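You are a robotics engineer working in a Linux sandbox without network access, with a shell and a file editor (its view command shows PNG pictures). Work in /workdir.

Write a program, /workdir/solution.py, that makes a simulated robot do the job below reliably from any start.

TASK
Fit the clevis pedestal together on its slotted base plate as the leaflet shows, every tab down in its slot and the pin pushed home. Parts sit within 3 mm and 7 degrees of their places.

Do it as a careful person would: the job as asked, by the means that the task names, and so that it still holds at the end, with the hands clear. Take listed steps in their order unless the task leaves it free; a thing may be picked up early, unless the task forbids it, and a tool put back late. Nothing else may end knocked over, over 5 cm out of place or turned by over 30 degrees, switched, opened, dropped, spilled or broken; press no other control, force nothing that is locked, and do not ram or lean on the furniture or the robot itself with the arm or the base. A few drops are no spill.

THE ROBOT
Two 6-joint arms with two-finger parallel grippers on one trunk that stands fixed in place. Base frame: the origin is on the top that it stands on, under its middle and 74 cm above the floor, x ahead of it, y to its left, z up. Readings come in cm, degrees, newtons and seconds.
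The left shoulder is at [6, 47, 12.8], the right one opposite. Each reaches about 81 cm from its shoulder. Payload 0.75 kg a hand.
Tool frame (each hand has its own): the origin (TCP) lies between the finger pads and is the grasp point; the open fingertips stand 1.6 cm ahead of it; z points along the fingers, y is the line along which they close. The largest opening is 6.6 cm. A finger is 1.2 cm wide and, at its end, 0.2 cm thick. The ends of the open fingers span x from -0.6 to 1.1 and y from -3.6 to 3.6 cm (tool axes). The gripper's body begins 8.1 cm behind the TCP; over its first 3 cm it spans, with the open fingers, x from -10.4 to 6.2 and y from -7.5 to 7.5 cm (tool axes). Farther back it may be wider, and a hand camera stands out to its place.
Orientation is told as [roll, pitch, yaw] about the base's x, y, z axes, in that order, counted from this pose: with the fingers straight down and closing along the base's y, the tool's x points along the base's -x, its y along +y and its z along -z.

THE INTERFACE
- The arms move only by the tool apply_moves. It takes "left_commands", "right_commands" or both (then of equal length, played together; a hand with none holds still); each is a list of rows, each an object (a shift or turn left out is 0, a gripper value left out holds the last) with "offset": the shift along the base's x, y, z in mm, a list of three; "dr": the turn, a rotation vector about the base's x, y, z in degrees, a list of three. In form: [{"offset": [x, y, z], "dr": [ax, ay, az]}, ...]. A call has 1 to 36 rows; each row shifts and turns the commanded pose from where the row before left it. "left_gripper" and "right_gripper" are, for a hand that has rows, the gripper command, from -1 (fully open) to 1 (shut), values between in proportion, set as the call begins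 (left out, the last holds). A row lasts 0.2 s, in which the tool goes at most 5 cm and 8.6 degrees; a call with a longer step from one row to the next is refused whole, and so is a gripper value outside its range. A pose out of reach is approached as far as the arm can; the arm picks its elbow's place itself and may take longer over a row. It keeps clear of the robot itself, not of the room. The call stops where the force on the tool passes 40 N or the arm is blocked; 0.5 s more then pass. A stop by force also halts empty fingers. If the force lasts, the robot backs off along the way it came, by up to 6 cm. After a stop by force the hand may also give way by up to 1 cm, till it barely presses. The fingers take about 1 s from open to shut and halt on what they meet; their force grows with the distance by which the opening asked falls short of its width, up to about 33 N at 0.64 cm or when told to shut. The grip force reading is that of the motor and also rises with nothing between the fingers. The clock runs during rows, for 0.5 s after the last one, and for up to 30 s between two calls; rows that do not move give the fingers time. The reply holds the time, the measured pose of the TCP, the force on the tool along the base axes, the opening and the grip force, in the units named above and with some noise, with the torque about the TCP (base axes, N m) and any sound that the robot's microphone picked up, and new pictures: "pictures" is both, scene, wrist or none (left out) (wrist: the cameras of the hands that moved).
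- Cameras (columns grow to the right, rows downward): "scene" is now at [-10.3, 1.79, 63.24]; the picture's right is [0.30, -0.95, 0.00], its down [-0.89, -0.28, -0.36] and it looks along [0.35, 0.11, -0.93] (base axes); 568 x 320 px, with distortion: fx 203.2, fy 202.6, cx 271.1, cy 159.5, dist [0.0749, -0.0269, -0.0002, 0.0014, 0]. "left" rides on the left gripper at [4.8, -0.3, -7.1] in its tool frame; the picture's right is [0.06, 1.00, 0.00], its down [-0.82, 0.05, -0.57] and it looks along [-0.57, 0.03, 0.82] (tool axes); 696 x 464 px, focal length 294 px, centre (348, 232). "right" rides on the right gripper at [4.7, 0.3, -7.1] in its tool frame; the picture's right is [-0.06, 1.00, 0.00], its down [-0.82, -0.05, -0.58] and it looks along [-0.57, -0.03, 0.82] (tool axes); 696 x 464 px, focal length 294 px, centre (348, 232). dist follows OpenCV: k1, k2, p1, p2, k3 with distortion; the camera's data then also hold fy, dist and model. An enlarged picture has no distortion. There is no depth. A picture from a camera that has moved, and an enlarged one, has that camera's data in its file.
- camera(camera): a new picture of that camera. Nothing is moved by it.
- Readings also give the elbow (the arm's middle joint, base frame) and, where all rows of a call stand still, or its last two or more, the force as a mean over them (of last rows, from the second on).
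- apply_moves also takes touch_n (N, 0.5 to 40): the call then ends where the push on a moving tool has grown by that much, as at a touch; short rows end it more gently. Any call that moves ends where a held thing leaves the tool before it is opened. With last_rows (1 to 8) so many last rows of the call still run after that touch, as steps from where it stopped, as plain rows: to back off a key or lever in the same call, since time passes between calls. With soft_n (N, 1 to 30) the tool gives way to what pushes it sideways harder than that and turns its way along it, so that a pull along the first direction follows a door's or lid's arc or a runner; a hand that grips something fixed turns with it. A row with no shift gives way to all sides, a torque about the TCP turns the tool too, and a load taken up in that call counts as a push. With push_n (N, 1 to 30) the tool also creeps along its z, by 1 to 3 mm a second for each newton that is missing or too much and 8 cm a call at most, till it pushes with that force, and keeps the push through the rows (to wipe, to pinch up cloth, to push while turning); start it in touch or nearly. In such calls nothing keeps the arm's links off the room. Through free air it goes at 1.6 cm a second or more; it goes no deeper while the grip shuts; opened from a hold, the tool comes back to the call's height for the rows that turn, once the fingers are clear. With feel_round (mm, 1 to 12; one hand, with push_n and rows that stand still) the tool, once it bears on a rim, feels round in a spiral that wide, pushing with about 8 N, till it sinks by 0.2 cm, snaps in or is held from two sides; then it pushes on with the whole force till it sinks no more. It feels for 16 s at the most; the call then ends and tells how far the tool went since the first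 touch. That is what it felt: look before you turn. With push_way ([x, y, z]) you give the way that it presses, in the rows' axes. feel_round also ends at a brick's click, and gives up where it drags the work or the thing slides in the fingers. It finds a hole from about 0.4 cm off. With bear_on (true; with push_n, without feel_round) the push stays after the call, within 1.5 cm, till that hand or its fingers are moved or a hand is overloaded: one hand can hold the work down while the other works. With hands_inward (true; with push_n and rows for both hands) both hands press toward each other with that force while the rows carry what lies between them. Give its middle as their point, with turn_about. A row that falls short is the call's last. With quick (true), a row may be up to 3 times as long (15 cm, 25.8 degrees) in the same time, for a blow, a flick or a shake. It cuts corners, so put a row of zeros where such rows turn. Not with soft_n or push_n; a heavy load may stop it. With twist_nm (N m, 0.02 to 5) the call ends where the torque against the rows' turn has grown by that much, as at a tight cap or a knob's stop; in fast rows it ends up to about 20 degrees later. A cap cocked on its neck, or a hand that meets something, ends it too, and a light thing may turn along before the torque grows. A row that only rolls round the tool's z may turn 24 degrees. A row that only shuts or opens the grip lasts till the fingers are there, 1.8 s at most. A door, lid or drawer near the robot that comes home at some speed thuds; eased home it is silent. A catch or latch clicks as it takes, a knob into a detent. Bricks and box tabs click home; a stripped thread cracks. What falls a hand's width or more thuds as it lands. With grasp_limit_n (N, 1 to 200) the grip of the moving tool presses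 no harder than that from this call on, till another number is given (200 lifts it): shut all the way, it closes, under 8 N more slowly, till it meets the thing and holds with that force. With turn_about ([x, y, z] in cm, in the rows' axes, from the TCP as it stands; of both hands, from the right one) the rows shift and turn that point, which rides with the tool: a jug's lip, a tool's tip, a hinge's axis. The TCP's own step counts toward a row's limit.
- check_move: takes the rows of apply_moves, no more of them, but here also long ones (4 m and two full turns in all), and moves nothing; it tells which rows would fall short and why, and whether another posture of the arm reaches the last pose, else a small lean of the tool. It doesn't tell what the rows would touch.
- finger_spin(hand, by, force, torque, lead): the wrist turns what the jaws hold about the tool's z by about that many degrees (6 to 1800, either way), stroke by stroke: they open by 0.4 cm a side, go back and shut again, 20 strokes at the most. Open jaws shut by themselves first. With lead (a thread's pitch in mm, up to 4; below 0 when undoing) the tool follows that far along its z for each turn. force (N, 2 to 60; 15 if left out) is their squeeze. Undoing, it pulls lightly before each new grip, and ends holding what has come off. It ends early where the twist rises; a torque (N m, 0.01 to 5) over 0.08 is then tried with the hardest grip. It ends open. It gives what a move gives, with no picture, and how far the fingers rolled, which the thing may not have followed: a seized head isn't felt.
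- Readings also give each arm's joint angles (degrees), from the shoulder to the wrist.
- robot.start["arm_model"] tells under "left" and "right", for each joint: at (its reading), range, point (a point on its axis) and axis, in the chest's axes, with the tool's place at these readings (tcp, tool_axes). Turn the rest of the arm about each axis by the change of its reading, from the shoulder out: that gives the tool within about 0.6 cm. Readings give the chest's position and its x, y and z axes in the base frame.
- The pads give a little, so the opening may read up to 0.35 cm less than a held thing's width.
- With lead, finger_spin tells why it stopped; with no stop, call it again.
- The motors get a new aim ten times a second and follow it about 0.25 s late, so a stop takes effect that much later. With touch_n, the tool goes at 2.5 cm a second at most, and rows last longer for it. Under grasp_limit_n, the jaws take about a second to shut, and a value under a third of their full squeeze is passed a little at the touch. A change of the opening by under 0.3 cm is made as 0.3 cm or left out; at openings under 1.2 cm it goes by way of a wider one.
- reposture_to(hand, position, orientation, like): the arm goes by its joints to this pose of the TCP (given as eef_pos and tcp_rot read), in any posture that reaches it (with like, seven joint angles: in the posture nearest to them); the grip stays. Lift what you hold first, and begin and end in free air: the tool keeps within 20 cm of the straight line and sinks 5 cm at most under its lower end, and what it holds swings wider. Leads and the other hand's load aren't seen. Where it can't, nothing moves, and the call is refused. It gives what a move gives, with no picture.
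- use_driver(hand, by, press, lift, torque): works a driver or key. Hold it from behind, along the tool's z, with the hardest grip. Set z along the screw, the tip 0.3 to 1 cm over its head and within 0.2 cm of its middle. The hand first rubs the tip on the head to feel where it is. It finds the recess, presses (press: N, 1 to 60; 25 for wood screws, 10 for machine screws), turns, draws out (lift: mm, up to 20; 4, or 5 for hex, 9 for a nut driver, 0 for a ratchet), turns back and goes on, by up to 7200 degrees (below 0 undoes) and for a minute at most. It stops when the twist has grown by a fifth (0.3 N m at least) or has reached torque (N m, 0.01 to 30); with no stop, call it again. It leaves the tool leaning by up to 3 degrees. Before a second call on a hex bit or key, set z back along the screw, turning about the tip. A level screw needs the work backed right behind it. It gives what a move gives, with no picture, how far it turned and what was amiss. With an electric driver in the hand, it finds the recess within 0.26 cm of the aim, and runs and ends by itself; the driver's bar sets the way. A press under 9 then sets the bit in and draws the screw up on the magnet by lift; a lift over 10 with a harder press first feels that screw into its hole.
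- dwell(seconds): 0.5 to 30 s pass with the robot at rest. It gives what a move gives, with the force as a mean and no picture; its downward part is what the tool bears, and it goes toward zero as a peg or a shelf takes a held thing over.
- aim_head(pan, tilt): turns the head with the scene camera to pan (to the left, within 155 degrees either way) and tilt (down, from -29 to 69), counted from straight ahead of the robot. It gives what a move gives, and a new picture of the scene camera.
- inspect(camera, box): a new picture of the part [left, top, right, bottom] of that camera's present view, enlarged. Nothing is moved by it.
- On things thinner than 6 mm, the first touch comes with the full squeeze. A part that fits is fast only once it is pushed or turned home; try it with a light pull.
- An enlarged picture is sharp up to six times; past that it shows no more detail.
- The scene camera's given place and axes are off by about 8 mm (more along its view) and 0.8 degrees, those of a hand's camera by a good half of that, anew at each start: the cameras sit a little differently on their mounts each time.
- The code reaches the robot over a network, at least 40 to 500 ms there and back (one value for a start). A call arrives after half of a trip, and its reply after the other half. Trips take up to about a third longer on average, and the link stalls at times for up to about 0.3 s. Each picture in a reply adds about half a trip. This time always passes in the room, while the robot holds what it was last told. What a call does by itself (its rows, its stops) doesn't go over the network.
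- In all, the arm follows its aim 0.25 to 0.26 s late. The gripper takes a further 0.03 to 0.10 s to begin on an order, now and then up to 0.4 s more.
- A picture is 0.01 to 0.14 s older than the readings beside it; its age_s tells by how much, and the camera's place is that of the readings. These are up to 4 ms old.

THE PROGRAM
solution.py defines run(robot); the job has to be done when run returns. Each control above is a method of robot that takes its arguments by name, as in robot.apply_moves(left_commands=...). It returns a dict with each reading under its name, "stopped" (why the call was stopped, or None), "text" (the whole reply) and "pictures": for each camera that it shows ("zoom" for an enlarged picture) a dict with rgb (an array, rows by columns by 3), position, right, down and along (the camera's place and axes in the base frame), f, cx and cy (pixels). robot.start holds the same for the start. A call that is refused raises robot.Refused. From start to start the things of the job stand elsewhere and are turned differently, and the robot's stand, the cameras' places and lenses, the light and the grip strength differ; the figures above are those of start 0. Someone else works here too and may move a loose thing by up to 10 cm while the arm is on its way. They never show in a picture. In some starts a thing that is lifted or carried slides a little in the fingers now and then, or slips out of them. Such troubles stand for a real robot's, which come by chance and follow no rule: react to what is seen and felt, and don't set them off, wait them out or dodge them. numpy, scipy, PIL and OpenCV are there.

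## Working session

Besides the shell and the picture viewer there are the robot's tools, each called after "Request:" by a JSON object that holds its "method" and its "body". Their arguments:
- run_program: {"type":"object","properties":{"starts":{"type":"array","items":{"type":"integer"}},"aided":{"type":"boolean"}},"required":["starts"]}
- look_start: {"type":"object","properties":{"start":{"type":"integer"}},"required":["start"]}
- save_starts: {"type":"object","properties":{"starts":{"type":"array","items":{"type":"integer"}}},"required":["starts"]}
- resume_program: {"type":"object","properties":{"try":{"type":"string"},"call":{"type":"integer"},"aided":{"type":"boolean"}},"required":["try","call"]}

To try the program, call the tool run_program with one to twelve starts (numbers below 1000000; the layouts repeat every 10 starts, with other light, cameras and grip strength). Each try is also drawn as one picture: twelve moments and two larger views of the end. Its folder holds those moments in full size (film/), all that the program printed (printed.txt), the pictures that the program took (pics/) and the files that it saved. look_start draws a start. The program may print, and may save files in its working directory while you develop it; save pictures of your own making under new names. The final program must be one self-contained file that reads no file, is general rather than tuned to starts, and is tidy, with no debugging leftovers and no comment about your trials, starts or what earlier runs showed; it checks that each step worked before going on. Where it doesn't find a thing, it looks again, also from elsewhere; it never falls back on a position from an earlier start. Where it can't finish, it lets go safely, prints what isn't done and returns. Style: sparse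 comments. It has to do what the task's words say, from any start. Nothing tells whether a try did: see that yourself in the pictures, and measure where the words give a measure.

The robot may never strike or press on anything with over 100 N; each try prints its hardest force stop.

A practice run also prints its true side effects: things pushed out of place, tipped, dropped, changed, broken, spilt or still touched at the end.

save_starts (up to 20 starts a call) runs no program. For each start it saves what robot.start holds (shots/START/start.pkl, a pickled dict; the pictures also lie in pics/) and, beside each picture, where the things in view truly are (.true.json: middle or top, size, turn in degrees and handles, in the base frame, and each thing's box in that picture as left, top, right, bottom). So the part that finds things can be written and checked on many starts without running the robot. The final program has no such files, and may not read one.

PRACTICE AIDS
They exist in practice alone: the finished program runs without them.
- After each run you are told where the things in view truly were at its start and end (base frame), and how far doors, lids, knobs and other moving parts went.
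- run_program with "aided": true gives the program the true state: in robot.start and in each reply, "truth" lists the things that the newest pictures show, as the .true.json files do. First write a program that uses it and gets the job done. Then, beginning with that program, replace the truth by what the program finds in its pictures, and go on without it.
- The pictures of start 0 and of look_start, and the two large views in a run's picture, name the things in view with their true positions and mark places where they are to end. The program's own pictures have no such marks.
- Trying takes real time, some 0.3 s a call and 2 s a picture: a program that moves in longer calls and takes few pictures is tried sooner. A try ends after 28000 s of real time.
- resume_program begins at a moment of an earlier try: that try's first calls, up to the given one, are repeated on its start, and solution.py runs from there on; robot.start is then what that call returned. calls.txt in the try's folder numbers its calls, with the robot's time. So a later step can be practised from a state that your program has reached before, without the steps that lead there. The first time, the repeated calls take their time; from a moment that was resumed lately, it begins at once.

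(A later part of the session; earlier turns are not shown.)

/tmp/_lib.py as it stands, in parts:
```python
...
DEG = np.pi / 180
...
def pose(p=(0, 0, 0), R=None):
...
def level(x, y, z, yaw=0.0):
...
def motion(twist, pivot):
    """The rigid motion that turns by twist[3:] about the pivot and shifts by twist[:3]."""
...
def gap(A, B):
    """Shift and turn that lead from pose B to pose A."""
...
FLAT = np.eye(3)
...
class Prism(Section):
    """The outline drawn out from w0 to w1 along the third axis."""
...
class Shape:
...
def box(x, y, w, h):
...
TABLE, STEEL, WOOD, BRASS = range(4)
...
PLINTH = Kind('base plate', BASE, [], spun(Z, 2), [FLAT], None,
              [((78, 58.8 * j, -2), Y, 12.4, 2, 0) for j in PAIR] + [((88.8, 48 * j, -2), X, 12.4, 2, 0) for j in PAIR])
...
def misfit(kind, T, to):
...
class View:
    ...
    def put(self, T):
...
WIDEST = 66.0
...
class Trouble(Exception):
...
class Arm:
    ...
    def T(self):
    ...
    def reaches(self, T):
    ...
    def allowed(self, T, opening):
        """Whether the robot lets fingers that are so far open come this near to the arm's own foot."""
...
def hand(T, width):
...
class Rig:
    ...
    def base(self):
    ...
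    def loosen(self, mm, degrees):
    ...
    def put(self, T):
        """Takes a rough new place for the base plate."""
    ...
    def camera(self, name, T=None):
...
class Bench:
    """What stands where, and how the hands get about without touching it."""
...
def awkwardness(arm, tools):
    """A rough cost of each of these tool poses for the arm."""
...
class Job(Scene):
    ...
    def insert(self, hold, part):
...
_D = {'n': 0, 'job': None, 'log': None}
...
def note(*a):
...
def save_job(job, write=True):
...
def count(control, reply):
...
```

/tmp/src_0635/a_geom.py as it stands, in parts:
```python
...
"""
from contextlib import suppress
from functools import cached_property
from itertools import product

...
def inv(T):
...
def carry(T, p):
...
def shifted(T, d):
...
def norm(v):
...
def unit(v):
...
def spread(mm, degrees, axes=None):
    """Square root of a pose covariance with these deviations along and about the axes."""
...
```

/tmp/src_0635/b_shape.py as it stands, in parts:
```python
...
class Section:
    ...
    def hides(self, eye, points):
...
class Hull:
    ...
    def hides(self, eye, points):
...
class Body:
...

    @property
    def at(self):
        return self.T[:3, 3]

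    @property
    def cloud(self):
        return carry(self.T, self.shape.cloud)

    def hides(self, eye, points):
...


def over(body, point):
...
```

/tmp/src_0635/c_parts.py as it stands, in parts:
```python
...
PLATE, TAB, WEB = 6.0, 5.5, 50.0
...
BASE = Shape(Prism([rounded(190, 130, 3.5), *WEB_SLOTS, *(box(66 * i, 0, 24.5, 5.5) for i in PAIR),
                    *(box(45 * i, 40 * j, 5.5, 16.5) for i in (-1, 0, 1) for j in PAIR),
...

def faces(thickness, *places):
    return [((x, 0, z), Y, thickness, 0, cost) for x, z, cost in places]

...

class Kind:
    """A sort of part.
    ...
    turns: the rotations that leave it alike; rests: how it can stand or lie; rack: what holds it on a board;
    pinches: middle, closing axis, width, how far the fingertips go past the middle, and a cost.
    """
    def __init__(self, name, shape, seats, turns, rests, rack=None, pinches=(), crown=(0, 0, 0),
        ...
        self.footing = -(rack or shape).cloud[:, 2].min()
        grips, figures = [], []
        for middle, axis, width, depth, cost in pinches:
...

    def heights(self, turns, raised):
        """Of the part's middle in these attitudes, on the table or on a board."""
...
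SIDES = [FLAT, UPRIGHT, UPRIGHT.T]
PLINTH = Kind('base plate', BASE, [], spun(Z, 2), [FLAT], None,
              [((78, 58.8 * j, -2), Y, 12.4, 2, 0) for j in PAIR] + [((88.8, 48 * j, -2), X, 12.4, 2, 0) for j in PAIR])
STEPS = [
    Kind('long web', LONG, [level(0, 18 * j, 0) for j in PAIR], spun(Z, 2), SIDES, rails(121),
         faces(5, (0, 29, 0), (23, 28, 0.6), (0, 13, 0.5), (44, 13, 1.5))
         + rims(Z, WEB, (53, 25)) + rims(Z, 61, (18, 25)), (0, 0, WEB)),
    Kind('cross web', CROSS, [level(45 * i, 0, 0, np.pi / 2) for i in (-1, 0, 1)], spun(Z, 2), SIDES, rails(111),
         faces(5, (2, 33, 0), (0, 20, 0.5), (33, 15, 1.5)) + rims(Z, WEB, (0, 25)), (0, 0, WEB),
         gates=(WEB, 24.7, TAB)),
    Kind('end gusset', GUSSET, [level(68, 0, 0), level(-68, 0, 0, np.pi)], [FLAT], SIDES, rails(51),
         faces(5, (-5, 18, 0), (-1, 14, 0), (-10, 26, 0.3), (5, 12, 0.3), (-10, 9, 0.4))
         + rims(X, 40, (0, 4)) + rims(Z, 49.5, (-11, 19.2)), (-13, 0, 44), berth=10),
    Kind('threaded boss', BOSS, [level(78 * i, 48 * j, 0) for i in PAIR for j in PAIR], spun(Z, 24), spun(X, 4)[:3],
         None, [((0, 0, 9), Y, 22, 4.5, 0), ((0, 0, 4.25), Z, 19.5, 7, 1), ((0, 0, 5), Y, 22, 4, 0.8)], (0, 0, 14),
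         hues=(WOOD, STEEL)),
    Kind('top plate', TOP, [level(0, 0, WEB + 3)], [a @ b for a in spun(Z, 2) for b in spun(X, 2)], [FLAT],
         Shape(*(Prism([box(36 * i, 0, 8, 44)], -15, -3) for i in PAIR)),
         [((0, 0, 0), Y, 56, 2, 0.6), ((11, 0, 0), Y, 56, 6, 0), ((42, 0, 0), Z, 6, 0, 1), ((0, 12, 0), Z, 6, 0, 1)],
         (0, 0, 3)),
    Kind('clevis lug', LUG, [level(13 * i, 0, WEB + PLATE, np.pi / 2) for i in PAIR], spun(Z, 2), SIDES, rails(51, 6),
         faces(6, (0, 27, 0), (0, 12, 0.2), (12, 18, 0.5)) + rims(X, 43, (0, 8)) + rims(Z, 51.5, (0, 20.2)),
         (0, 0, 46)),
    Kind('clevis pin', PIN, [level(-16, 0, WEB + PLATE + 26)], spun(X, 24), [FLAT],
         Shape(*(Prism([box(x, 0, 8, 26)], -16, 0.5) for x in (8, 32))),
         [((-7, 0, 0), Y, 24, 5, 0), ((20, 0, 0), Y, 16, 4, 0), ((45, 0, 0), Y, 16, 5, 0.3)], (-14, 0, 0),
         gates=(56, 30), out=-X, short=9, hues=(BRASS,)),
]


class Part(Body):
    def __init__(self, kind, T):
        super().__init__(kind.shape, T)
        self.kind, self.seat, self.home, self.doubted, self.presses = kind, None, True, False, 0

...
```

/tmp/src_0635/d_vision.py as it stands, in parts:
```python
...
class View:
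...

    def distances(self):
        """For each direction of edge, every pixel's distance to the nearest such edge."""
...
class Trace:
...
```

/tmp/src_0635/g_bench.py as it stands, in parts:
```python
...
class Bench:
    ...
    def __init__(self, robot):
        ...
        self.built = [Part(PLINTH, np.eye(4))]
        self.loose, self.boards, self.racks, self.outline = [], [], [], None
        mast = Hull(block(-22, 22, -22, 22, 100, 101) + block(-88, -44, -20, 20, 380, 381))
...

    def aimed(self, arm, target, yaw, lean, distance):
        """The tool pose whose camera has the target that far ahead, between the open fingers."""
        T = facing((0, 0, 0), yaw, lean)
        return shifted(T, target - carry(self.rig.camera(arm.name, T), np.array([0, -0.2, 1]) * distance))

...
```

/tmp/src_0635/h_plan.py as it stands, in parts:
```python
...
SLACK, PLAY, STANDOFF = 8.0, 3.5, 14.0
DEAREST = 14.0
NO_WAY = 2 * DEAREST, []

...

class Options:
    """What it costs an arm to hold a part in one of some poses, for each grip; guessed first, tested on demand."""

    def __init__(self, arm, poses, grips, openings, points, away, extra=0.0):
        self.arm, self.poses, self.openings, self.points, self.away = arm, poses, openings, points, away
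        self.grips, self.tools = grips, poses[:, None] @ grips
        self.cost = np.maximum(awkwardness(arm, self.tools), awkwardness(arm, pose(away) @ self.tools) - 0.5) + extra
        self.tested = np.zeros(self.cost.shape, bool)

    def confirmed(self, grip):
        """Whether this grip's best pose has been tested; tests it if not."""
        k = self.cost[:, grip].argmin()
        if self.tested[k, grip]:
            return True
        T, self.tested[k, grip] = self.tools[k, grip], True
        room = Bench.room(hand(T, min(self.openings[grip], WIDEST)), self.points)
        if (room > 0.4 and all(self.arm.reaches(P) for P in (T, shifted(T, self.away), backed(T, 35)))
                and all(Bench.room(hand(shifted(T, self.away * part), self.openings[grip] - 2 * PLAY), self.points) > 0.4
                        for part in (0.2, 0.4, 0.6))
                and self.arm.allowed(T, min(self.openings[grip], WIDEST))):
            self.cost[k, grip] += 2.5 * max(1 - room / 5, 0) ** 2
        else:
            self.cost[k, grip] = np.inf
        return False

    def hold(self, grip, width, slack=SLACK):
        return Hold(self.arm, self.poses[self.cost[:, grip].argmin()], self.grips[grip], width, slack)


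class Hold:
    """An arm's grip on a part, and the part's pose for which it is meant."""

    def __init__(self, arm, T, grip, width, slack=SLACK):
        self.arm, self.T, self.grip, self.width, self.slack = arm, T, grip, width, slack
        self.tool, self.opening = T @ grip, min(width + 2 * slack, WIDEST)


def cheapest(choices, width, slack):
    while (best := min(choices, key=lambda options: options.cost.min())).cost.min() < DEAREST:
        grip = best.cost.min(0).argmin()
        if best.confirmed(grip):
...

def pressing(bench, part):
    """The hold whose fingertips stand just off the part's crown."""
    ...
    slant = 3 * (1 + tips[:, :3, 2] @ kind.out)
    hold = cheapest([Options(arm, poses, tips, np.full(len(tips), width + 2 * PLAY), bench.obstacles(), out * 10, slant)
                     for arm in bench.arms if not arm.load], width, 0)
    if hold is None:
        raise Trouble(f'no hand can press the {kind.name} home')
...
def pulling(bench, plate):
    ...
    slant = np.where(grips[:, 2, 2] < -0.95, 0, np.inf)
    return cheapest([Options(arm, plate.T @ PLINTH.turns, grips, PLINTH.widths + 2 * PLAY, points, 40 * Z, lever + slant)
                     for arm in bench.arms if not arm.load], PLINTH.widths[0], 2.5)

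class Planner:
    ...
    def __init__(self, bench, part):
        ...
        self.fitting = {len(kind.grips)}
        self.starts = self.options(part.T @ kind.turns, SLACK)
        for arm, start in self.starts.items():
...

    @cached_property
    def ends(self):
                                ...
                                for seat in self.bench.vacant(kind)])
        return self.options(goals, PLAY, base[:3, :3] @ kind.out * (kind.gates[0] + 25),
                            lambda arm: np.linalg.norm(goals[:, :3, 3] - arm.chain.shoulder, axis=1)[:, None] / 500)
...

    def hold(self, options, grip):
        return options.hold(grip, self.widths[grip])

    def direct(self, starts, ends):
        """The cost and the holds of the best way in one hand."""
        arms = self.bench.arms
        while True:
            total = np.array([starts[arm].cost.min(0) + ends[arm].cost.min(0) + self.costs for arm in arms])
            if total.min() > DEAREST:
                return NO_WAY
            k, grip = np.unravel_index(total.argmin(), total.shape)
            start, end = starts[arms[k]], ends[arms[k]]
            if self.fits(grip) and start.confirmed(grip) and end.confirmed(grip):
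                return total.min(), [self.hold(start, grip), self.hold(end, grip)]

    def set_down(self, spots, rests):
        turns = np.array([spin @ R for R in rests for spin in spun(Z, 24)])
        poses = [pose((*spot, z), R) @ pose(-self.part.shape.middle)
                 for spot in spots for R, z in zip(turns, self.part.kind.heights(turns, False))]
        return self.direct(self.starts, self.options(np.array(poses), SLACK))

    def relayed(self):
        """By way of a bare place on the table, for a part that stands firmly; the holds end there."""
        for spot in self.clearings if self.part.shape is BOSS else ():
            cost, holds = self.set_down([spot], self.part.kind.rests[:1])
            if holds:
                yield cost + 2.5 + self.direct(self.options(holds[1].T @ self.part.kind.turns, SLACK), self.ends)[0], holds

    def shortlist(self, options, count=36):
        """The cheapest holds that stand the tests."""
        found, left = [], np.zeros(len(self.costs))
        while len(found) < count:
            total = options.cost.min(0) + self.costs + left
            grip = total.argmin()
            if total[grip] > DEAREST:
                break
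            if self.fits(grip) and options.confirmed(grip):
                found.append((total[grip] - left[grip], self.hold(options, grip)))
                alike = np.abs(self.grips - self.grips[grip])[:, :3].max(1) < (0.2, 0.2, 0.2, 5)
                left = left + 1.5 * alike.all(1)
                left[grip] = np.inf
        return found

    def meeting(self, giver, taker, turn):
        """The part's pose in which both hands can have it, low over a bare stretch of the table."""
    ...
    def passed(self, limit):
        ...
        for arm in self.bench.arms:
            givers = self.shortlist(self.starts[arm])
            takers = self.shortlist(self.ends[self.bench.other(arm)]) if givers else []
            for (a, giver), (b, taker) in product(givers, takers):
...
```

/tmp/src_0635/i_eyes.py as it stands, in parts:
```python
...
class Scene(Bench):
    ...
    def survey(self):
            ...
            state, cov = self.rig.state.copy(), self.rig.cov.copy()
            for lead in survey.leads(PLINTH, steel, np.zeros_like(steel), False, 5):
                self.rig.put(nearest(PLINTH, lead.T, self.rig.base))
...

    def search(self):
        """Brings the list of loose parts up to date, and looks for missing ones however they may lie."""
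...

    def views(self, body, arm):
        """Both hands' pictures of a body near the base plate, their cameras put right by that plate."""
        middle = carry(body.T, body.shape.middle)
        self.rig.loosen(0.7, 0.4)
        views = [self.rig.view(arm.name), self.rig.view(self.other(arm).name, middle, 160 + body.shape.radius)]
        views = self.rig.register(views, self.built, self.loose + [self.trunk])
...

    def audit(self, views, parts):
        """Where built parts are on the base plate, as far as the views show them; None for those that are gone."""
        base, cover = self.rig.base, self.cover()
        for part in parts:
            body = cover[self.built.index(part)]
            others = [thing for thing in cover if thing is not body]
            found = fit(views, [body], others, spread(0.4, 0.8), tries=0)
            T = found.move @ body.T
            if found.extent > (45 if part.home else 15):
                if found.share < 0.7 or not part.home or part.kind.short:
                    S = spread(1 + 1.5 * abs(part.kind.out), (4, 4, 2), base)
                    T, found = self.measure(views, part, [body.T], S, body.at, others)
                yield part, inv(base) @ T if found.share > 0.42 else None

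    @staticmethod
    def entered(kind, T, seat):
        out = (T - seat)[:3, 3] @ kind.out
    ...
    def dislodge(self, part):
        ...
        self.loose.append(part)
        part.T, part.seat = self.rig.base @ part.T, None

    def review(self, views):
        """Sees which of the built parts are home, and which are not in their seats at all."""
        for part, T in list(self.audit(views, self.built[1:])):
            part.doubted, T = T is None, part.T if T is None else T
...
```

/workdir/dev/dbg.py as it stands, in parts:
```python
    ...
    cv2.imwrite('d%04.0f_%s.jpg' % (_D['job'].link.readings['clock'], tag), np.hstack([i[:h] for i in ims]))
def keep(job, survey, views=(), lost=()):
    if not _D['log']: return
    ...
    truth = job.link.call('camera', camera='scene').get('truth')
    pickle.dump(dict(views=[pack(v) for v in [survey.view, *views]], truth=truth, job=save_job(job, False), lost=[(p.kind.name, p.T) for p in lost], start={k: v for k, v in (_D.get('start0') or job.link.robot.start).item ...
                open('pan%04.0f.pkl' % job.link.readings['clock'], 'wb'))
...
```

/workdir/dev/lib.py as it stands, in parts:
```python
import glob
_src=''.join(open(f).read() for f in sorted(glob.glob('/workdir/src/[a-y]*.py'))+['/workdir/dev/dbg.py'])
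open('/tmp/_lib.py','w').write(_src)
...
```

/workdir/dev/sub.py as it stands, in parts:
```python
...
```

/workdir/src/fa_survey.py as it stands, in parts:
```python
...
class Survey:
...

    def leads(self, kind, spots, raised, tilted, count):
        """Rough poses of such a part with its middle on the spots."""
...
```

```bash
cd /workdir && python - <<'EOF'
exec(open('/workdir/dev/sub.py').read())
f='fa_survey.py'
cut(f,'    def leads(self, kind, spots, raised, tilted, count):',None,'''    def leads(self, kind, spots, raised, count):
        """Rough poses of such a part at rest with its middle on the spots."""
        pixels, turns, found = np.argwhere(spots), attitudes(kind, False), []
        pixels = pixels[pixels.sum(1) % 2 == 0]
        low, high = (kind.heights(turns, up) for up in (False, True))
        patches = pixels // 36 @ [1000, 1]
        for patch in np.unique(patches):
            v, u = pixels[patches == patch].T
            heights = high if raised[v, u].mean() > 0.5 else low
            found += sweep(self.view, kind.shape, turns, heights, np.c_[u, v] * self.STEP, 4.5)
        return distinct(kind, found, count)

    def refine(self, part, known, floors):
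        """Lays a roughly placed part on the picture; gives its merit and the pixels that it covers."""
        kind, racked = part.kind, any(over(body, part.middle) for body in floors)
        middle = self.view.on_plane(self.view.project(part.middle), kind.heights(part.T[None, :3, :3], racked))
        part.T = shifted(part.T, middle - part.middle)
        ray = np.r_[unit(middle - self.view.eye) * 0.7, 0, 0, 0]
        for mm, degrees in ((2, 3), (0.5, 1)):
            rack = [Body(kind.rack, part.T)] if racked and kind.rack and part.T[2, 2] > 0.99 else []
            match = fit([self.view], [part], known + rack, np.c_[spread((mm, mm, 0), (0.3, 0.3, degrees)), ray], middle,
                        tries=int(mm > 1), crowd=150, rounds=2)
            part.T = match.move @ part.T
            if match.share < 0.4:
                return 0, None
        mask = self.covered(part)
        pure = np.isin(self.hue[mask], kind.hues).sum() / (mask.sum() + 1)
        part.note = (match.share, match.amount, pure)  #D
        return match.amount * (1 - 0.45 / match.share) * (pure > 0.6), mask

    def find(self, wanted, known, floors):
        """Resting parts of the wanted kinds, among what the known bodies leave unexplained."""
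        free = self.grown(self.table, 4) & ~self.grown(self.covered(*known), 3)
        raised, options = self.covered(*floors), []
        for kind in dict.fromkeys(wanted):
            own, fitting = (self.grown(free & np.isin(self.hue, hues), -1) for hues in (kind.hues[:1], kind.hues))
            spots = self.grown(own, 8) & self.grown(self.grown(fitting, 7), -6) & self.grown(self.table, -2)
            if kind.hues[0] == WOOD:
                spots &= ~raised
            for part in self.leads(kind, spots, raised, 6 + 4 * wanted.count(kind)):
                merit, mask = self.refine(part, known, floors)
                options += [(merit, part, mask)] * bool(merit > 4)
        found, taken = [], np.zeros_like(free)
        for _, part, mask in sorted(options, key=lambda option: -option[0]):
            if taken[mask].mean() < 0.3 and sum(p.kind is part.kind for p in found) < wanted.count(part.kind):
                found.append(part)
                taken |= mask
        return found

    def stains(self, wanted, known, floors):
        """The places of the largest unexplained patches that have a wanted part's colour."""
        free = self.table & ~self.grown(self.covered(*known), 2) & np.isin(self.hue, [kind.hues[0] for kind in wanted])
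        free &= (self.hue != WOOD) | ~self.grown(self.covered(*floors), 2)
        _, _, stats, middles = cv2.connectedComponentsWithStats(self.grown(free, -2).astype(np.uint8))
        return [self.view.on_plane(middles[k] * self.STEP, 15) for k in 1 + np.argsort(-stats[1:, 4])[:3]]


class Hunt:
    """Looks for a part that may lie anyhow, among the edges in several views that no known body accounts for."""

    def __init__(self, views, known):
        self.views, self.known, self.marks = [copy(view) for view in views], known, []
        for view in self.views:
            trace = Trace(view, known, [], np.inf)
            pixels, normals, weights, _ = trace.place(np.eye(4), view.eye)
            if len(pixels):
                offsets, strengths = view.crossings(pixels, normals, 3)
                near = strengths * np.exp(-0.5 * (offsets / 1.5) ** 2)
                pixels += normals * np.take_along_axis(offsets, near.argmax(1)[:, None], 1)
                view.ignore((pixels[:, None] + normals[:, None, ::-1] * [[-2, 2], [2, -2]])[near.max(1) > 0.3])
                self.marks.append((view.eye, trace.points, weights * (0.45 - near.max(1))))

    @staticmethod
    def leads(view, kind, turns, heights, place, reach):
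        centre, step = np.r_[place[:2], heights.mean()], 1.6 + reach / 100 + kind.shape.radius / 25
        scale = view.f / carry(inv(view.T), centre)[2]
        grid = np.array(list(product(np.arange(-reach, reach + 1, step), repeat=2)))
        pixels = (view.project(centre) + grid[np.linalg.norm(grid, axis=1) < reach] * scale).astype(int)
        pixels = pixels[((pixels > 0) & (pixels < view.size)).all(1)]
        found = sweep(view, kind.shape, turns, heights, pixels, 1.1 * step * scale, 200) if len(pixels) else []
        return distinct(kind, found, 14)

    def refine(self, part, eye):
        """Lays a part on all views, whose distance from the eye is only guessed; gives its merit and its fit."""
        for mm, depth, degrees, rounds in ((3, 18, 7, 4), (1.5, 3, 3, 2), (0.7, 0, 1, 0)):
            S = np.c_[spread(mm, degrees), np.r_[unit(part.middle - eye) * depth, 0, 0, 0]]
            found = fit(self.views, [part], self.known, S, part.middle, min(rounds, 1), crowd=300, rounds=rounds)
            part.T = found.move @ part.T
        hidden = sum(gains[part.hides(eye, points)].sum() for eye, points, gains in self.marks)
        return found.amount - 0.3 * found.extent + hidden + 10 * min(part.cloud[:, 2].min() + 3, 0), found, part

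    def find(self, kind, place):
        """Such a part near the place, whose height is that of the ground there; or None."""
        turns, tried = attitudes(kind, True), []
        heights = place[2] + kind.heights(turns, False)
        for reach in (95, 20):
            tried += [self.refine(part, view.eye) for view in self.views
                      for part in self.leads(view, kind, turns, heights, place, reach)]
            if not tried:
                return None
            merit, found, part = max(tried, key=lambda option: option[0])
            place, heights = part.middle, np.full(len(turns), part.middle[2])
        note('  hunt', kind.name, '%.0f %.2f' % (merit, found.share), found.shares, part.middle, part.T[2, :3], sum(misfit(kind, p.T, part.T) < 3 for _, _, p in tried))  #D
        return part if merit > 45 and found.share > 0.48 else None


''')
sub('a_geom.py','from contextlib import suppress\n','from contextlib import suppress\nfrom copy import copy\n')
sub('b_shape.py','''    @property
    def cloud(self):
        return carry(self.T, self.shape.cloud)
''','''    @property
    def middle(self):
        return carry(self.T, self.shape.middle)

    @property
    def cloud(self):
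        return carry(self.T, self.shape.cloud)
''')
sub('d_vision.py','''    def distances(self):''','''    def ignore(self, strokes):
        """Makes the edges under these strokes count for nothing."""
        mask = cv2.polylines(np.zeros(self.faint.shape, np.uint8), strokes.round().astype(np.int32), False, 1, 3)
        self.faint, self._distances = np.where(mask, 1000 * self.faint, self.faint), None

    def distances(self):''')
f='i_eyes.py'
sub(f,'np.zeros_like(steel), False, 5)','np.zeros_like(steel), 5)')
EOF
grep -n "shape.middle" src/*.py | cut -c1-170
```

```text
src/b_shape.py:203:        return carry(self.T, self.shape.middle)
src/c_parts.py:64:        self.centre = np.mean(turns, axis=0) @ shape.middle
src/c_parts.py:77:        bare = -(turns[:, 2] @ (self.shape.cloud - self.shape.middle).T).min(1)
src/c_parts.py:78:        return PLATE + np.where(turns[:, 2, 2] > 0.999, self.shape.middle[2] + self.footing, bare) if raised else bare
src/fa_survey.py:25:    eyes = np.einsum('kij,ki->kj', turns, view.eye - middles) + shape.middle
src/fa_survey.py:32:    points = (rows[..., :3] - shape.middle) @ turns.transpose(0, 2, 1) + middles[:, None]
src/fa_survey.py:42:    return [(scores[k].max(), pose(places[k], turns[k]) @ pose(-shape.middle))
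src/g_bench.py:87:        a, b = (carry(T @ arm.hold, arm.load.shape.middle)[:2] for T in (start, goal))
src/g_bench.py:96:            T = shifted(T, np.r_[spots[k] - carry(T @ arm.hold, arm.load.shape.middle)[:2], 0])
src/h_plan.py:151:        poses = [pose((*spot, z), R) @ pose(-self.part.shape.middle)
src/h_plan.py:188:            T = pose((*spot, rise), rot(Z * yaw * DEG) @ R) @ pose(-self.part.shape.middle)
src/i_eyes.py:87:        middle, cover = carry(part.T, part.shape.middle), self.cover(part)
src/i_eyes.py:101:        middle = carry(body.T, body.shape.middle)
```

```bash
cd /workdir && python - <<'EOF'
exec(open('/workdir/dev/sub.py').read())
f='c_parts.py'
cut(f,'def faces(thickness, *places):','class Kind:','''def pinch(middle, axis, width, depth, cost, count=48):
    """Fingertip poses from all round that close along the axis and go past the middle by the depth."""
    aheads = [R @ (X if axis[2] else -Z) for R in spun(axis, count)]
    return [(pose(middle + ahead * depth, np.array([np.cross(axis, ahead) * side, axis * side, ahead]).T), width, cost)
            for side in PAIR for ahead in aheads]


def faces(shape, *places):
    """Pinches on a plate's faces: at the given places and costs and, dearer, all over it."""
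    plate, = shape.solids
    axis, width = np.abs(plate.axes[:, 2]), (plate.high - plate.low)[2]
    found = [row for *place, cost in places for row in pinch(plate.axes[:, :2] @ place, axis, width, 0, cost)]
    inner = cv2.distanceTransform(plate.solid.astype(np.uint8), cv2.DIST_L2, 3) * plate.CELL > 3
    for cell in np.argwhere(inner[26::50, 26::50]) * 50 + 26:
        middle = plate.axes[:, :2] @ (cell[::-1] * plate.CELL + plate.corner)
        rows = pinch(middle, axis, width, 0, 1.6 + norm(middle - shape.middle) / 30, 24)
        behind = np.array([carry(T, -8 * Z) for T, _, _ in rows])
        deep = plate.hides(behind + 9 * axis, behind - 9 * axis)
        found += [(T, width, cost + 1.5 * (not good)) for (T, _, cost), good in zip(rows, deep)]
    return found


def rims(axis, width, *places):
    """Pinches across an upright plate's rims: deep ones, and ones whose fingertips end short of its far face."""
    found = []
    for x, z, cost in places:
        found += pinch((x, 0, z), axis, width, 8, cost + 1.2, 24)
        found += [(shifted(T, Y * np.sign(T[1, 2]) * (2.2 - abs(T[1, 3]) - 4.7 * abs(T[1, 0]))), *rest)
                  for T, *rest in pinch((x, 0, z), axis, width, 2.2, cost + 1.8, 24)]
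    return found


''')
sub(f,'''    pinches: middle, closing axis, width, how far the fingertips go past the middle, and a cost.''','''    pinches: poses of the fingertips on it, each with the width held and a cost.''')
cut(f,'        grips, figures = [], []','    def heights','''        tips, self.widths, self.costs = map(np.array, zip(*pinches))
        self.grips = tips @ pose(-TIP)

''')
cut(f,'PLINTH = Kind(','class Part(Body)','''PLINTH = Kind('base plate', BASE, [], spun(Z, 2), [FLAT], None,
              [row for j in PAIR for middle, axis in (((78, 58.8 * j, -2), Y), ((88.8, 48 * j, -2), X))
               for row in pinch(middle, axis, 12.4, 2, 0)])
STEPS = [
    Kind('long web', LONG, [level(0, 18 * j, 0) for j in PAIR], spun(Z, 2), SIDES, rails(121),
         faces(LONG, (0, 29, 0), (23, 28, 0.6), (0, 13, 0.5), (44, 13, 1.5))
         + rims(Z, WEB, (6.5, 25, 0.5), (53, 25, 2)) + rims(Z, 61, (17, 25, 0), (28, 25, 0.6)), (0, 0, WEB)),
    Kind('cross web', CROSS, [level(45 * i, 0, 0, np.pi / 2) for i in (-1, 0, 1)], spun(Z, 2), SIDES, rails(111),
         faces(CROSS, (2, 33, 0), (0, 20, 0.5), (33, 15, 1.5)) + rims(Z, WEB, (0, 25, 0), (9, 25, 0.2), (25, 25, 1)),
         (0, 0, WEB), gates=(WEB, 24.7, TAB)),
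    Kind('end gusset', GUSSET, [level(68, 0, 0), level(-68, 0, 0, np.pi)], [FLAT], SIDES, rails(51),
         faces(GUSSET, (-5, 18, 0), (-1, 14, 0), (-10, 26, 0.3), (5, 12, 0.3), (-10, 9, 0.4))
         + rims(X, 40, (0, 5, 0)) + rims(Z, 49.5, (-10, 19.2, 0)), (-13, 0, 44), berth=10),
    Kind('threaded boss', BOSS, [level(78 * i, 48 * j, 0) for i in PAIR for j in PAIR], spun(Z, 24), spun(X, 4)[:3],
         None, pinch(9 * Z, Y, 22, 4.5, 0) + pinch(4.25 * Z, Z, 19.5, 7, 1) + pinch(5 * Z, Y, 22, 4, 0.8), (0, 0, 14),
         hues=(WOOD, STEEL)),
    Kind('top plate', TOP, [level(0, 0, WEB + 3)], [a @ b for a in spun(Z, 2) for b in spun(X, 2)], [FLAT],
         Shape(*(Prism([box(36 * i, 0, 8, 44)], -15, -3) for i in PAIR)),
         faces(TOP, (42, 0, 1), (0, 12, 1)) + pinch(0 * X, Y, 56, 2, 0.6) + pinch(11 * X, Y, 56, 6, 0)
         + pinch(30 * X, Y, 56, 8, 1.5) + pinch(48 * X, Y, 56, 10, 2.5), (0, 0, 3)),
    Kind('clevis lug', LUG, [level(13 * i, 0, WEB + PLATE, np.pi / 2) for i in PAIR], spun(Z, 2), SIDES, rails(51, 6),
         faces(LUG, (0, 27, 0), (0, 12, 0.2), (12, 18, 0.5))
         + rims(X, 43, (0, 8, 0.3)) + rims(X, 42, (0, 20, 0)) + rims(Z, 51.5, (0, 20.2, 0.5)), (0, 0, 46)),
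    Kind('clevis pin', PIN, [level(-16, 0, WEB + PLATE + 26)], spun(X, 24), [FLAT],
         Shape(*(Prism([box(x, 0, 8, 26)], -16, 0.5) for x in (8, 32))),
         pinch(-7 * X, Y, 24, 5, 0) + pinch(20 * X, Y, 16, 4, 0) + pinch(33 * X, Y, 16, 4, 0.2)
         + pinch(45 * X, Y, 16, 5, 0.5), (-14, 0, 0), gates=(56, 30), out=-X, short=9, hues=(BRASS,)),
]


''')
sub(f,'''self.kind, self.seat, self.home, self.doubted, self.presses = kind, None, True, False, 0''','''self.kind, self.seat, self.home, self.stray, self.presses = kind, None, True, False, 0''')

f='g_bench.py'
sub(f,'''self.loose, self.boards, self.racks, self.outline = [], [], [], None''','''self.loose, self.lost, self.boards, self.racks, self.outline = [], [], [], [], None''')
sub(f,'''    def aimed(self, arm, target, yaw, lean, distance):
        """The tool pose whose camera has the target that far ahead, between the open fingers."""
        T = facing((0, 0, 0), yaw, lean)
        return shifted(T, target - carry(self.rig.camera(arm.name, T), np.array([0, -0.2, 1]) * distance))''','''    def aimed(self, arm, target, yaw, lean, distance, beyond=0.2):
        """The tool pose whose camera has the target that far ahead and a little beyond the fingertips."""
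        T = facing((0, 0, 0), yaw, lean)
        return shifted(T, target - carry(self.rig.camera(arm.name, T), np.array([0, -beyond, 1]) * distance))''')

f='i_eyes.py'
cut(f,'    def search(self):','    def views(self, body, arm):','''    def lose(self, part):
        self.loose.remove(part)
        self.lost.insert(0, part.middle)

    def search(self):
        """Looks for missing parts where the head sees something like them, and where they were last."""
        survey = self.survey()
        scene = self.missing(), self.assembly() + self.loose + [self.trunk], self.boards
        places = [part.middle for part in survey.find(*scene)] + self.lost + survey.stains(*scene)
        note('search', [k.name for k in self.missing()], *(p.round() for p in places))  #D
        for k, place in enumerate(places):
            if self.missing() and all(norm((place - earlier)[:2]) > 45 for earlier in places[:k]):
                points = self.obstacles()
                ground = np.mean([0, *points[np.linalg.norm((points - place)[:, :2], axis=1) < 50, 2]])
                place = np.r_[place[:2], 0.7 * ground]
                views = self.around(place + 15 * Z)
                keep(self, survey, views, place=place)  #D
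                self.hunt([survey.view] + views, place)
        if not self.missing():
            self.lost = []

    def around(self, target):
        """Views of a place from several sides, taken from well above it; they differ from one time to the next."""
        views, veer = [], self.link.readings['clock'] % 30 - 15
        for arm in (arm for arm in self.arms if not arm.load):
            arm.opening = WIDEST
            for yaw in bearing(target - arm.chain.shoulder) + veer + np.array([55, -10, -75]) * arm.side:
                for T in (self.aimed(arm, target, yaw, lean, 270, 0.4) for lean in (22, 8, 36)):
                    if awkwardness(arm, T) < 5 and arm.reaches(T) and self.route(arm, T, 20):
                        self.travel(arm, T, finish=5)
                        views.append(self.rig.view(arm.name, target, 320))
                        break
            self.park()
        return views

    def hunt(self, views, place):
        """Measures the parts round a place anew, and finds missing ones there."""
        for view in views:
            found = fit([view], self.things(), [self.trunk], spread(1.5, 0.3), place, 2)
            if found.amount > 60 and found.share > 0.35:
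                view.put(inv(found.move) @ view.T)
        near = [part for part in self.loose if norm(part.at - place) < 150 and not self.holder(part)]
        for part, T in self.audit(views, self.built[1:] + near):
            part.T = part.T if T is None else T
        for kind in self.missing():
            if part := Hunt(views, self.cover()).find(kind, place):
                snap('hunt', views[1:4], [part], self.cover())  #D
                part.stray = True
                self.loose.append(part)
                for seat in self.vacant(kind):
                    if part.seat is None and self.entered(kind, inv(self.rig.base) @ part.T, seat):
                        self.lodge(part, seat)
        for part, T in self.audit(views, near):
            if T is None:
                note('  GONE', part.kind.name, part.at)  #D
                self.lose(part)
        self.review(views)

    def spot(self, arm, part, guesses, S, earlier=()):
        """Measures a part with this hand's camera; gives its pose and the views."""
        cover = self.cover(part)
        views = [*earlier, self.rig.view(arm.name, part.middle, 70 + 2.6 * part.shape.radius)]
        body = Body(part.shape, self.measure(views, part, guesses, S, part.middle, cover)[0])
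        found = fit(views[-1:], [body], cover, spread(0.7, 0.3), body.middle, 2)
        body.T = found.move @ body.T
        note('  spot %.2f %.0f' % (found.share, found.amount), gap(body.T, part.T) / [1, 1, 1, DEG, DEG, DEG], found.z[:3] * .7)  #D
        snap('spot', views, [body], cover)  #D
        if found.share < 0.48:
            if not self.holder(part):
                self.lose(part)
            raise Trouble(f'the {part.kind.name} is not where it was')
        return body.T, views

''')
sub(f,'''        middle = carry(body.T, body.shape.middle)
        self.rig.loosen(0.7, 0.4)
        views = [self.rig.view(arm.name), self.rig.view(self.other(arm).name, middle, 160 + body.shape.radius)]''','''        self.rig.loosen(0.7, 0.4)
        views = [self.rig.view(arm.name), self.rig.view(self.other(arm).name, body.middle, 160 + body.shape.radius)]''')
cut(f,'    def audit(self, views, parts):','    @staticmethod\n    def entered','''    def audit(self, views, parts):
        """The parts that the views show enough of, each with its pose there, or None if it is gone."""
        cover, seen = self.cover(), []
        for part in parts:
            body = cover[(self.built + self.loose).index(part)]
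            others = [thing for thing in cover if thing is not body]
            found = fit(views, [body], others, spread(0.4, 0.8), tries=0)
            T = found.move @ body.T
            if found.extent > (45 if part.home else 15):
                if found.share < 0.7 or not part.home or part.kind.short:
                    S = spread(1 + 1.5 * abs(part.kind.out), (4, 4, 2), self.rig.base)
                    T, found = self.measure(views, part, [body.T], S, body.at, others)
                seen.append((part, part.T @ inv(body.T) @ T if found.share > 0.42 else None))
        return seen

''')
cut(f,'''        for part, T in list(self.audit(views, self.built[1:])):''',None,'''        gone = None
        for part, T in self.audit(views, self.built[1:]):
            if T is None:
                note('  UNSEATED and gone', part.kind.name)  #D
                gone = part
                self.dislodge(part)
                self.lose(part)
                continue
            if not part.home or deviation(part.kind, T, part.seat)[0] > 1.2:  #D
                note('  review', part.kind.name, gap(T, part.seat) / [1, 1, 1, DEG, DEG, DEG])  #D
            limits = (2.2, 5 * DEG) if part.home or part.presses > 2 else (1.3, 3 * DEG)
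            part.home = np.less(deviation(part.kind, T, part.seat), limits).all()
            part.T = motion(gap(T, part.seat) / 2, part.seat[:3, 3]) @ part.seat if part.home else T
            if not self.entered(part.kind, T, part.seat):
                note('  UNSEATED', part.kind.name)  #D
                self.dislodge(part)
        snap('review', views[-2:], self.assembly()[::-1])  #D
        if gone:
            raise Trouble(f'the {gone.kind.name} did not stay in its seat')


''')
sub(f,'''part.T, part.seat = self.rig.base @ part.T, None''','''part.T, part.seat, part.stray = self.rig.base @ part.T, None, True''')
sub('/workdir/dev/dbg.py','def keep(job, survey, views=(), lost=()):','def keep(job, survey, views=(), lost=(), place=None):')
sub('/workdir/dev/dbg.py','truth=truth, job=','truth=truth, place=place, job=')
EOF
grep -n "doubted" src/*.py; grep -h "look" runs/028_start3[01457]/log.txt | awk '{print}' | cut -c1-110 | sort -t'[' -k3 | python3 -c "
import sys,re
for l in sys.stdin:
    m=re.findall(r'\[([^\]]*)\]',l); v=[float(x) for x in m[1].split()]
    if max(abs(x) for x in v)>2.5: print(l.rstrip())
"
```

```text
src/k_job.py:295:                    arm.load.doubted, arm.load = True, None
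1174   look [0.71 0.88] 217 [ 0.19 -0.76 -0.06 -2.88 -0.01  0.79] base [137.93 -25.1   82.03]
606   look [0.73 0.73] 186 [ 0.24 -0.33  2.59 -1.31  0.42 -0.09] base [178.27  -6.67  61.75]
993   look [0.69 0.81] 181 [ 0.42  0.53  0.18  2.76  0.05 -0.35] base [178.16  -6.29  61.94]
742   look [0.75 0.76] 249 [ 0.69 -0.44  4.41 -0.78 -0.22  0.05] base [177.46  -6.36  61.77]
984   look [0.75 0.81] 179 [-0.34  0.74  0.25  3.21 -0.02 -0.36] base [178.16  -6.46  61.77]
281   look [0.79 0.79] 387 [-0.4  -0.35  5.38  0.19  1.29  0.16] base [136.57 -25.69  82.26]
```

```bash
cd /workdir && python - <<'EOF'
exec(open('/workdir/dev/sub.py').read())
f='h_plan.py'
cut(f,'class Options:','def pressing(bench, part):','''class Options:
    """What it costs an arm to hold a part in one of some poses, for each grip; guessed first, tested on demand.

    slacks: by how much each finger may stand off the part when open, the best first; away: the move that follows.
    """

    def __init__(self, arm, poses, grips, widths, slacks, points, away, extra=0.0):
        self.arm, self.poses, self.widths, self.slacks, self.points, self.away = arm, poses, widths, slacks, points, away
        self.grips, self.tools = grips, poses[:, None] @ grips
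        self.cost = np.maximum(awkwardness(arm, self.tools), awkwardness(arm, pose(away) @ self.tools) - 0.5) + extra
        self.holds = {}

    def test(self, hold):
        """What this hold costs more for want of room."""
        T = backed(hold.tool, 1.5 * (len(self.slacks) > 1))
        room = Bench.room(hand(T, hold.opening), self.points)
        if (room > 0.4 and all(self.arm.reaches(P) for P in (T, shifted(T, self.away), backed(T, 35)))
                and all(Bench.room(hand(shifted(T, self.away * part), hold.width), self.points) > 0.4
                        for part in (0.2, 0.4, 0.6))
                and self.arm.allowed(T, hold.opening)):
            return 2.5 * max(1 - room / 5, 0) ** 2 + 0.4 * (self.slacks[0] - hold.slack)
        return np.inf

    def confirmed(self, grip):
        """The hold for this grip's best pose, if that has been tested; tests it if not."""
        k = self.cost[:, grip].argmin()
        if (k, grip) in self.holds:
            return self.holds[k, grip]
        holds = [Hold(self.arm, self.poses[k], self.grips[grip], self.widths[grip], slack, self.away)
                 for slack in self.slacks]
        costs = [self.test(hold) for hold in holds]
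        self.cost[k, grip] += min(costs)
        self.holds[k, grip] = holds[np.argmin(costs)]
        return None


class Hold:
    """An arm's grip on a part, and the part's pose for which it is meant."""

    def __init__(self, arm, T, grip, width, slack=SLACK, away=LIFT):
        self.arm, self.T, self.grip, self.width, self.slack, self.away = arm, T, grip, width, slack, away
        self.tool, self.opening = T @ grip, min(width + 2 * slack, WIDEST)


def cheapest(choices):
    """The cost and the hold that are best among all these options."""
    while choices and (best := min(choices, key=lambda options: options.cost.min())).cost.min() < DEAREST:
        if hold := best.confirmed(best.cost.min(0).argmin()):
            return best.cost.min(), hold
    return NO_WAY


def way_out(part, points):
    """The move that lifts a stray part with the least rubbing on its neighbours."""
    tree, cloud = cKDTree(points), part.cloud
    ways = [Z] + [unit(Z + lean * R @ X) for lean in (0.4, 1, 2.5) for R in spun(Z, 8)] * part.stray
    rubs = [sum((tree.query(cloud + way * by, distance_upper_bound=2)[0] < 1.6).sum() for by in range(8, 40, 4))
            for way in ways]
    return ways[np.argmin(rubs - 40 * np.array(ways)[:, 2])] * norm(LIFT)


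''')
sub(f,'DEAREST = 14.0\n','DEAREST, LIFT = 20.0, 40 * Z\n')
sub(f,'''    hold = cheapest([Options(arm, poses, tips, np.full(len(tips), width + 2 * PLAY), bench.obstacles(), out * 10, slant)
                     for arm in bench.arms if not arm.load], width, 0)
    if hold is None:''','''    _, hold = cheapest([Options(arm, poses, tips, [width] * len(tips), [PLAY], bench.obstacles(), out * 10, slant)
                        for arm in bench.arms if not arm.load])
    if not hold:''')
sub(f,'''    return cheapest([Options(arm, plate.T @ PLINTH.turns, grips, PLINTH.widths + 2 * PLAY, points, 40 * Z, lever + slant)
                     for arm in bench.arms if not arm.load], PLINTH.widths[0], 2.5)''','''    return cheapest([Options(arm, plate.T @ PLINTH.turns, grips, PLINTH.widths, [2.5], points, LIFT, lever + slant)
                     for arm in bench.arms if not arm.load])[1]''')
cut(f,'''        self.starts = self.options(part.T @ kind.turns, SLACK)''','    @cached_property','''        self.starts = self.options(part.T @ kind.turns, (SLACK, PLAY), way_out(part, self.points))
        for arm, start in self.starts.items():
            if holder or arm.load:
                start.cost[:] = np.inf
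            if arm is holder:
                start.cost[0, -1], start.holds[0, len(kind.grips)] = 0, Hold(arm, part.T, self.grips[-1], arm.width)

    def options(self, poses, slacks, away=LIFT, extra=lambda arm: 0):
        return {arm: Options(arm, poses, self.grips, self.widths, slacks, self.points, away, extra(arm))
                for arm in self.bench.arms}

''')
sub(f,'self.options(goals, PLAY, ','self.options(goals, [PLAY], ')
cut(f,'    def hold(self, options, grip):','    def meeting(','''    def direct(self, starts, ends):
        """The cost and the holds of the best way in one hand."""
        arms = self.bench.arms
        while True:
            total = np.array([starts[arm].cost.min(0) + ends[arm].cost.min(0) + self.costs for arm in arms])
            if total.min() > DEAREST:
                return NO_WAY
            k, grip = np.unravel_index(total.argmin(), total.shape)
            start = self.fits(grip) and starts[arms[k]].confirmed(grip)
            if end := start and ends[arms[k]].confirmed(grip):
                return total.min(), [start, end]

    def shortlist(self, options, count):
        """The cheapest holds that stand the tests, not too much alike, with their costs."""
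        found, left = [], np.zeros(len(self.costs))
        while len(found) < count:
            total = options.cost.min(0) + self.costs + left
            grip = total.argmin()
            if total[grip] > DEAREST:
                break
            if hold := self.fits(grip) and options.confirmed(grip):
                found.append((total[grip] - left[grip], hold))
                alike = np.abs(self.grips - self.grips[grip])[:, :3].max(1) < (0.2, 0.2, 0.2, 12)
                left = left + 1.5 * alike.all(1)
                left[grip] = np.inf
        return found

    def set_down(self, spots, rests):
        turns = np.array([spin @ R for R in rests for spin in spun(Z, 24)])
        poses = np.array([pose((*spot, z), R) @ pose(-self.part.shape.middle)
                          for spot in spots for R, z in zip(turns, self.part.kind.heights(turns, False))])
        order, ways = np.arange(len(poses))[:, None] // len(turns) * 0.3, [NO_WAY]
        for arm, starts in self.starts.items():
            for cost, start in self.shortlist(starts, 12):
                more, end = cheapest([Options(arm, poses, start.grip[None], [start.width], (SLACK, PLAY), self.points,
                                              LIFT, order)])
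                ways += [(cost + more, [start, end])] * bool(end)
        return min(ways, key=lambda way: way[0])

    def relayed(self):
        """By way of a bare place on the table, for a part that stands firmly; the holds end there."""
        for spot in self.clearings if self.part.shape is BOSS else ():
            cost, holds = self.set_down([spot], self.part.kind.rests[:1])
            if holds:
                again = self.options(holds[1].T @ self.part.kind.turns, [SLACK])
                yield cost + 2.5 + self.direct(again, self.ends)[0], holds

''')
sub(f,'self.shortlist(self.starts[arm])','self.shortlist(self.starts[arm], 36)')
sub(f,'self.shortlist(self.ends[self.bench.other(arm)])','self.shortlist(self.ends[self.bench.other(arm)], 36)')
EOF
cat > dev/t_hunt3.py <<'EOF'
__name__='x'; exec(open('/workdir/dev/t_hunt.py').read())
os.chdir('/tmp'); out = {}
stale = []
for f in sys.argv[2:]:
    f = '/workdir/' + f
    if not pickle.load(open(f, 'rb'))['lost']: stale = []; continue
    if 'start3' in f: stale = []
    d, job, views = load(f); _D['job'] = job; _D['log'] = sys.stdout
    name, T = d['lost'][0]; kind = KINDS[name]; place = carry(T, kind.shape.middle)
    for p in job.loose + job.built: p.stray = False
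    old = [p for p in job.loose if norm(p.T - T) > 1e-6]
    job.loose, job.lost = old + stale, []
    job.missing = lambda: [kind]
    points = job.obstacles(); ground = np.mean([0, *points[np.linalg.norm((points - place)[:, :2], axis=1) < 50, 2]])
    t0 = time.time(); print(f[17:], end=' ')
    before = job.loose + job.built
    try: job.hunt(views, np.r_[place[:2], 0.7 * ground])
    except Trouble as t: print(t)
    new = [p for p in job.loose + job.built if p not in before]
    stale = [p for p in job.loose if p not in old]
    for p in new:
        if p.seat is not None: print('    lodged'); stale.append(Part(kind, job.rig.base @ p.T)); continue
        sh = kind.shape; c = carry(p.T, (sh.rows[:, :3].min(0) + sh.rows[:, :3].max(0)) / 2)
        c = c + np.array([t for t in d['truth'] if 'base' in t['name']][0]['centre']) * 10 + 3 * Z - job.rig.base[:3, 3]
        print('    err %.1f t %.0f' % (min(norm(np.array(t['centre']) * 10 - c) for t in d['truth'] if t['name'] == name), time.time() - t0))
        del job.missing; job.loose = [q for q in job.loose if q in old] + [p]
        out[f[23:]] = save_job(job, False)
    pickle.dump(out, open('/workdir/dev/' + sys.argv[1], 'wb'))
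EOF
(OMP_NUM_THREADS=1 python dev/t_hunt3.py cases1.pkl runs/028_start3[2368]/pan*.pkl runs/028_start1[47]/pan*.pkl > /tmp/h1.txt 2>&1 &) ; (OMP_NUM_THREADS=1 python dev/t_hunt3.py cases2.pkl runs/028_start13/pan*.pkl > /tmp/h2.txt 2>&1 &); sleep 200; cat /tmp/h1.txt /tmp/h2.txt
```

```text
_start32/pan0152.pkl 152   hunt long web 984 0.65 [0.57 0.63 0.66 0.73] [ 144.37 -163.84   20.8 ] [-0.13 -0.97 -0.19] 59
    err 0.4 t 76
_start33/pan0147.pkl 147   hunt long web 598 0.75 [0.78 0.82 0.67] [157.45 -44.35   8.58] [ 0. -1. -0.] 41
    err 0.5 t 49
_start36/pan0217.pkl 217   hunt long web 479 0.68 [0.43 0.68 0.79] [186.21 -48.82   8.38] [ 0.   -1.    0.01] 42
217   review long web [ 0.19  0.21  0.28 -7.45  0.06 -0.04]
_start13/pan0125.pkl 125   hunt long web 416 0.64 [0.58 0.63 0.69] [127.    -9.93  36.13] [ 0. -0.  1.] 13
    err 0.6 t 47
_start13/pan0168.pkl 168   hunt long web 362 0.60 [0.55 0.68 0.52] [ 137.2  -172.44   49.95] [ 0. -0.  1.] 24
    err 1.1 t 51
_start13/pan0207.pkl 207   hunt cross web 497 0.57 [0.62 0.68 0.45] [ 153.99 -242.06   22.53] [-0. -1.  0.] 39
    err 1.6 t 40
_start13/pan0246.pkl 246   hunt cross web 269 0.69 [0.62 0.75 0.67] [ 140.91 -309.44   32.  ] [-0.01 -0.    1.  ] 18
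```

```bash
cd /workdir && grep -A22 "^479 ==" runs/028_start34/log.txt | cut -c1-180; grep -A14 "^411 ==" runs/028_start35/log.txt | cut -c1-180
```

```text
479 == end gusset | l tip[ 5.  0. 12.] at[ 48. 222.  40.] z[ 0. -0. -1.] face180 | l tip[ 5.  0. 12.] at[169. -81.  34.] z[ 0.  0. -1.] face-96 True
485     way left [ 48. 187. 100.]
491     way right [ 257. -155.   95.]
494   spot 0.75 120 [ 1.29  1.57 -0.2   0.31 -0.23  0.11] [ 0.03 -0.03  0.08]
498   spot 0.92 91 [ 1.57  1.18  0.43  0.06 -0.2   0.04] [ 0.05 -0.08 -0.17]
506   grasp left 3.9 33.1 [-0.98 -0.33  0.44  0.2   0.12  0.33]
508     way left [ 50. 223. 152.] [163. -67. 152.] [168. -90.  56.]
517    register left 0.78 449 [-0.71  0.27 -0.18  0.86 -0.73 -0.1 ]
517    register right 0.81 535 [ 1.54 -1.31  0.6  -0.4   0.24  0.26]
517   look [0.78 0.89] 171 [-0.6  -0.1   0.34 -0.04 -0.02  0.14] base [177.32  -6.53  83.56]
517 TROUBLE the end gusset has slid too far in the fingers
523     way right [ 300. -300.  190.]
530     retreat right
540 TROUBLE no clear way for the left hand
567     way left [164. -63. 136.] [ 50. 223. 136.] [ 50. 223.  69.]
577    register scene 0.74 228 [ 0.12  0.89  0.16 -0.5   0.11 -0.33]
577 search []
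577 == end gusset | l tip[ 3.  0. 13.] at[169. -87.  46.] z[-0.01  0.03 -1.  ] face-96 | l tip[ 3.  0. 13.] at[245. 141.  34.] z[ 0. -0. -1.] face-60 False
577     way left [ 51. 223.  83.] [245. 141.  83.] [245. 141.  59.]
611 == end gusset | l tip[ 5.  0. 12.] at[246. 138.  33.] z[ 0.   -0.01 -1.  ] face-60 | l tip[ 5.  0. 12.] at[169. -80.  34.] z[ 0.  0. -1.] face-97 True
611     way left [216. 121.  93.]
617     way right [ 274. -170.  105.]
624   spot 0.89 152 [-1.24  0.47  0.92  0.25  0.14  0.14] [-0.01  0.    0.03]
411 == end gusset | l tip[ 5.  0. 12.] at[ 49. 220.  40.] z[-0.  0. -1.] face-179 | l tip[ 5.  0. 12.] at[143. -61.  34.] z[ 0.  0. -1.] face-97 True
411     way left [ 49. 185. 100.]
419     way right [ 237. -136.   99.]
422   spot 0.91 107 [-2.3  -0.58  0.58 -0.21 -0.03 -0.15] [ 0.  0. -0.]
425   spot 0.96 93 [-2.38 -0.44  0.27 -0.23  0.02 -0.11] [0.06 0.01 0.16]
432   grasp left 4.2 22.2 [-1.07 -0.07  0.36 -0.06  0.01  0.13]
433     way left [ 48. 219. 116.] [150. 219. 116.] [142. -70. 116.] [142. -70.  56.]
445    register left 0.81 460 [-0.88  1.09 -1.25 -1.6   1.25 -0.07]
445    register right 0.84 565 [ 0.15 -1.39  1.14 -0.05  1.69  1.34]
445   look [0.84 0.92] 182 [-0.71  0.04 -0.5  -0.13  0.28  0.03] base [151.94  14.94  83.13]
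445 TROUBLE the end gusset has slid too far in the fingers
450     way right [ 300. -300.  190.]
456     way left [140. -67. 119.] [150. 219. 119.] [ 47. 219. 119.] [ 47. 219.  70.]
469    register scene 0.79 242 [-0.12  0.21  0.23  0.02  0.79 -0.08]
469 search []
```

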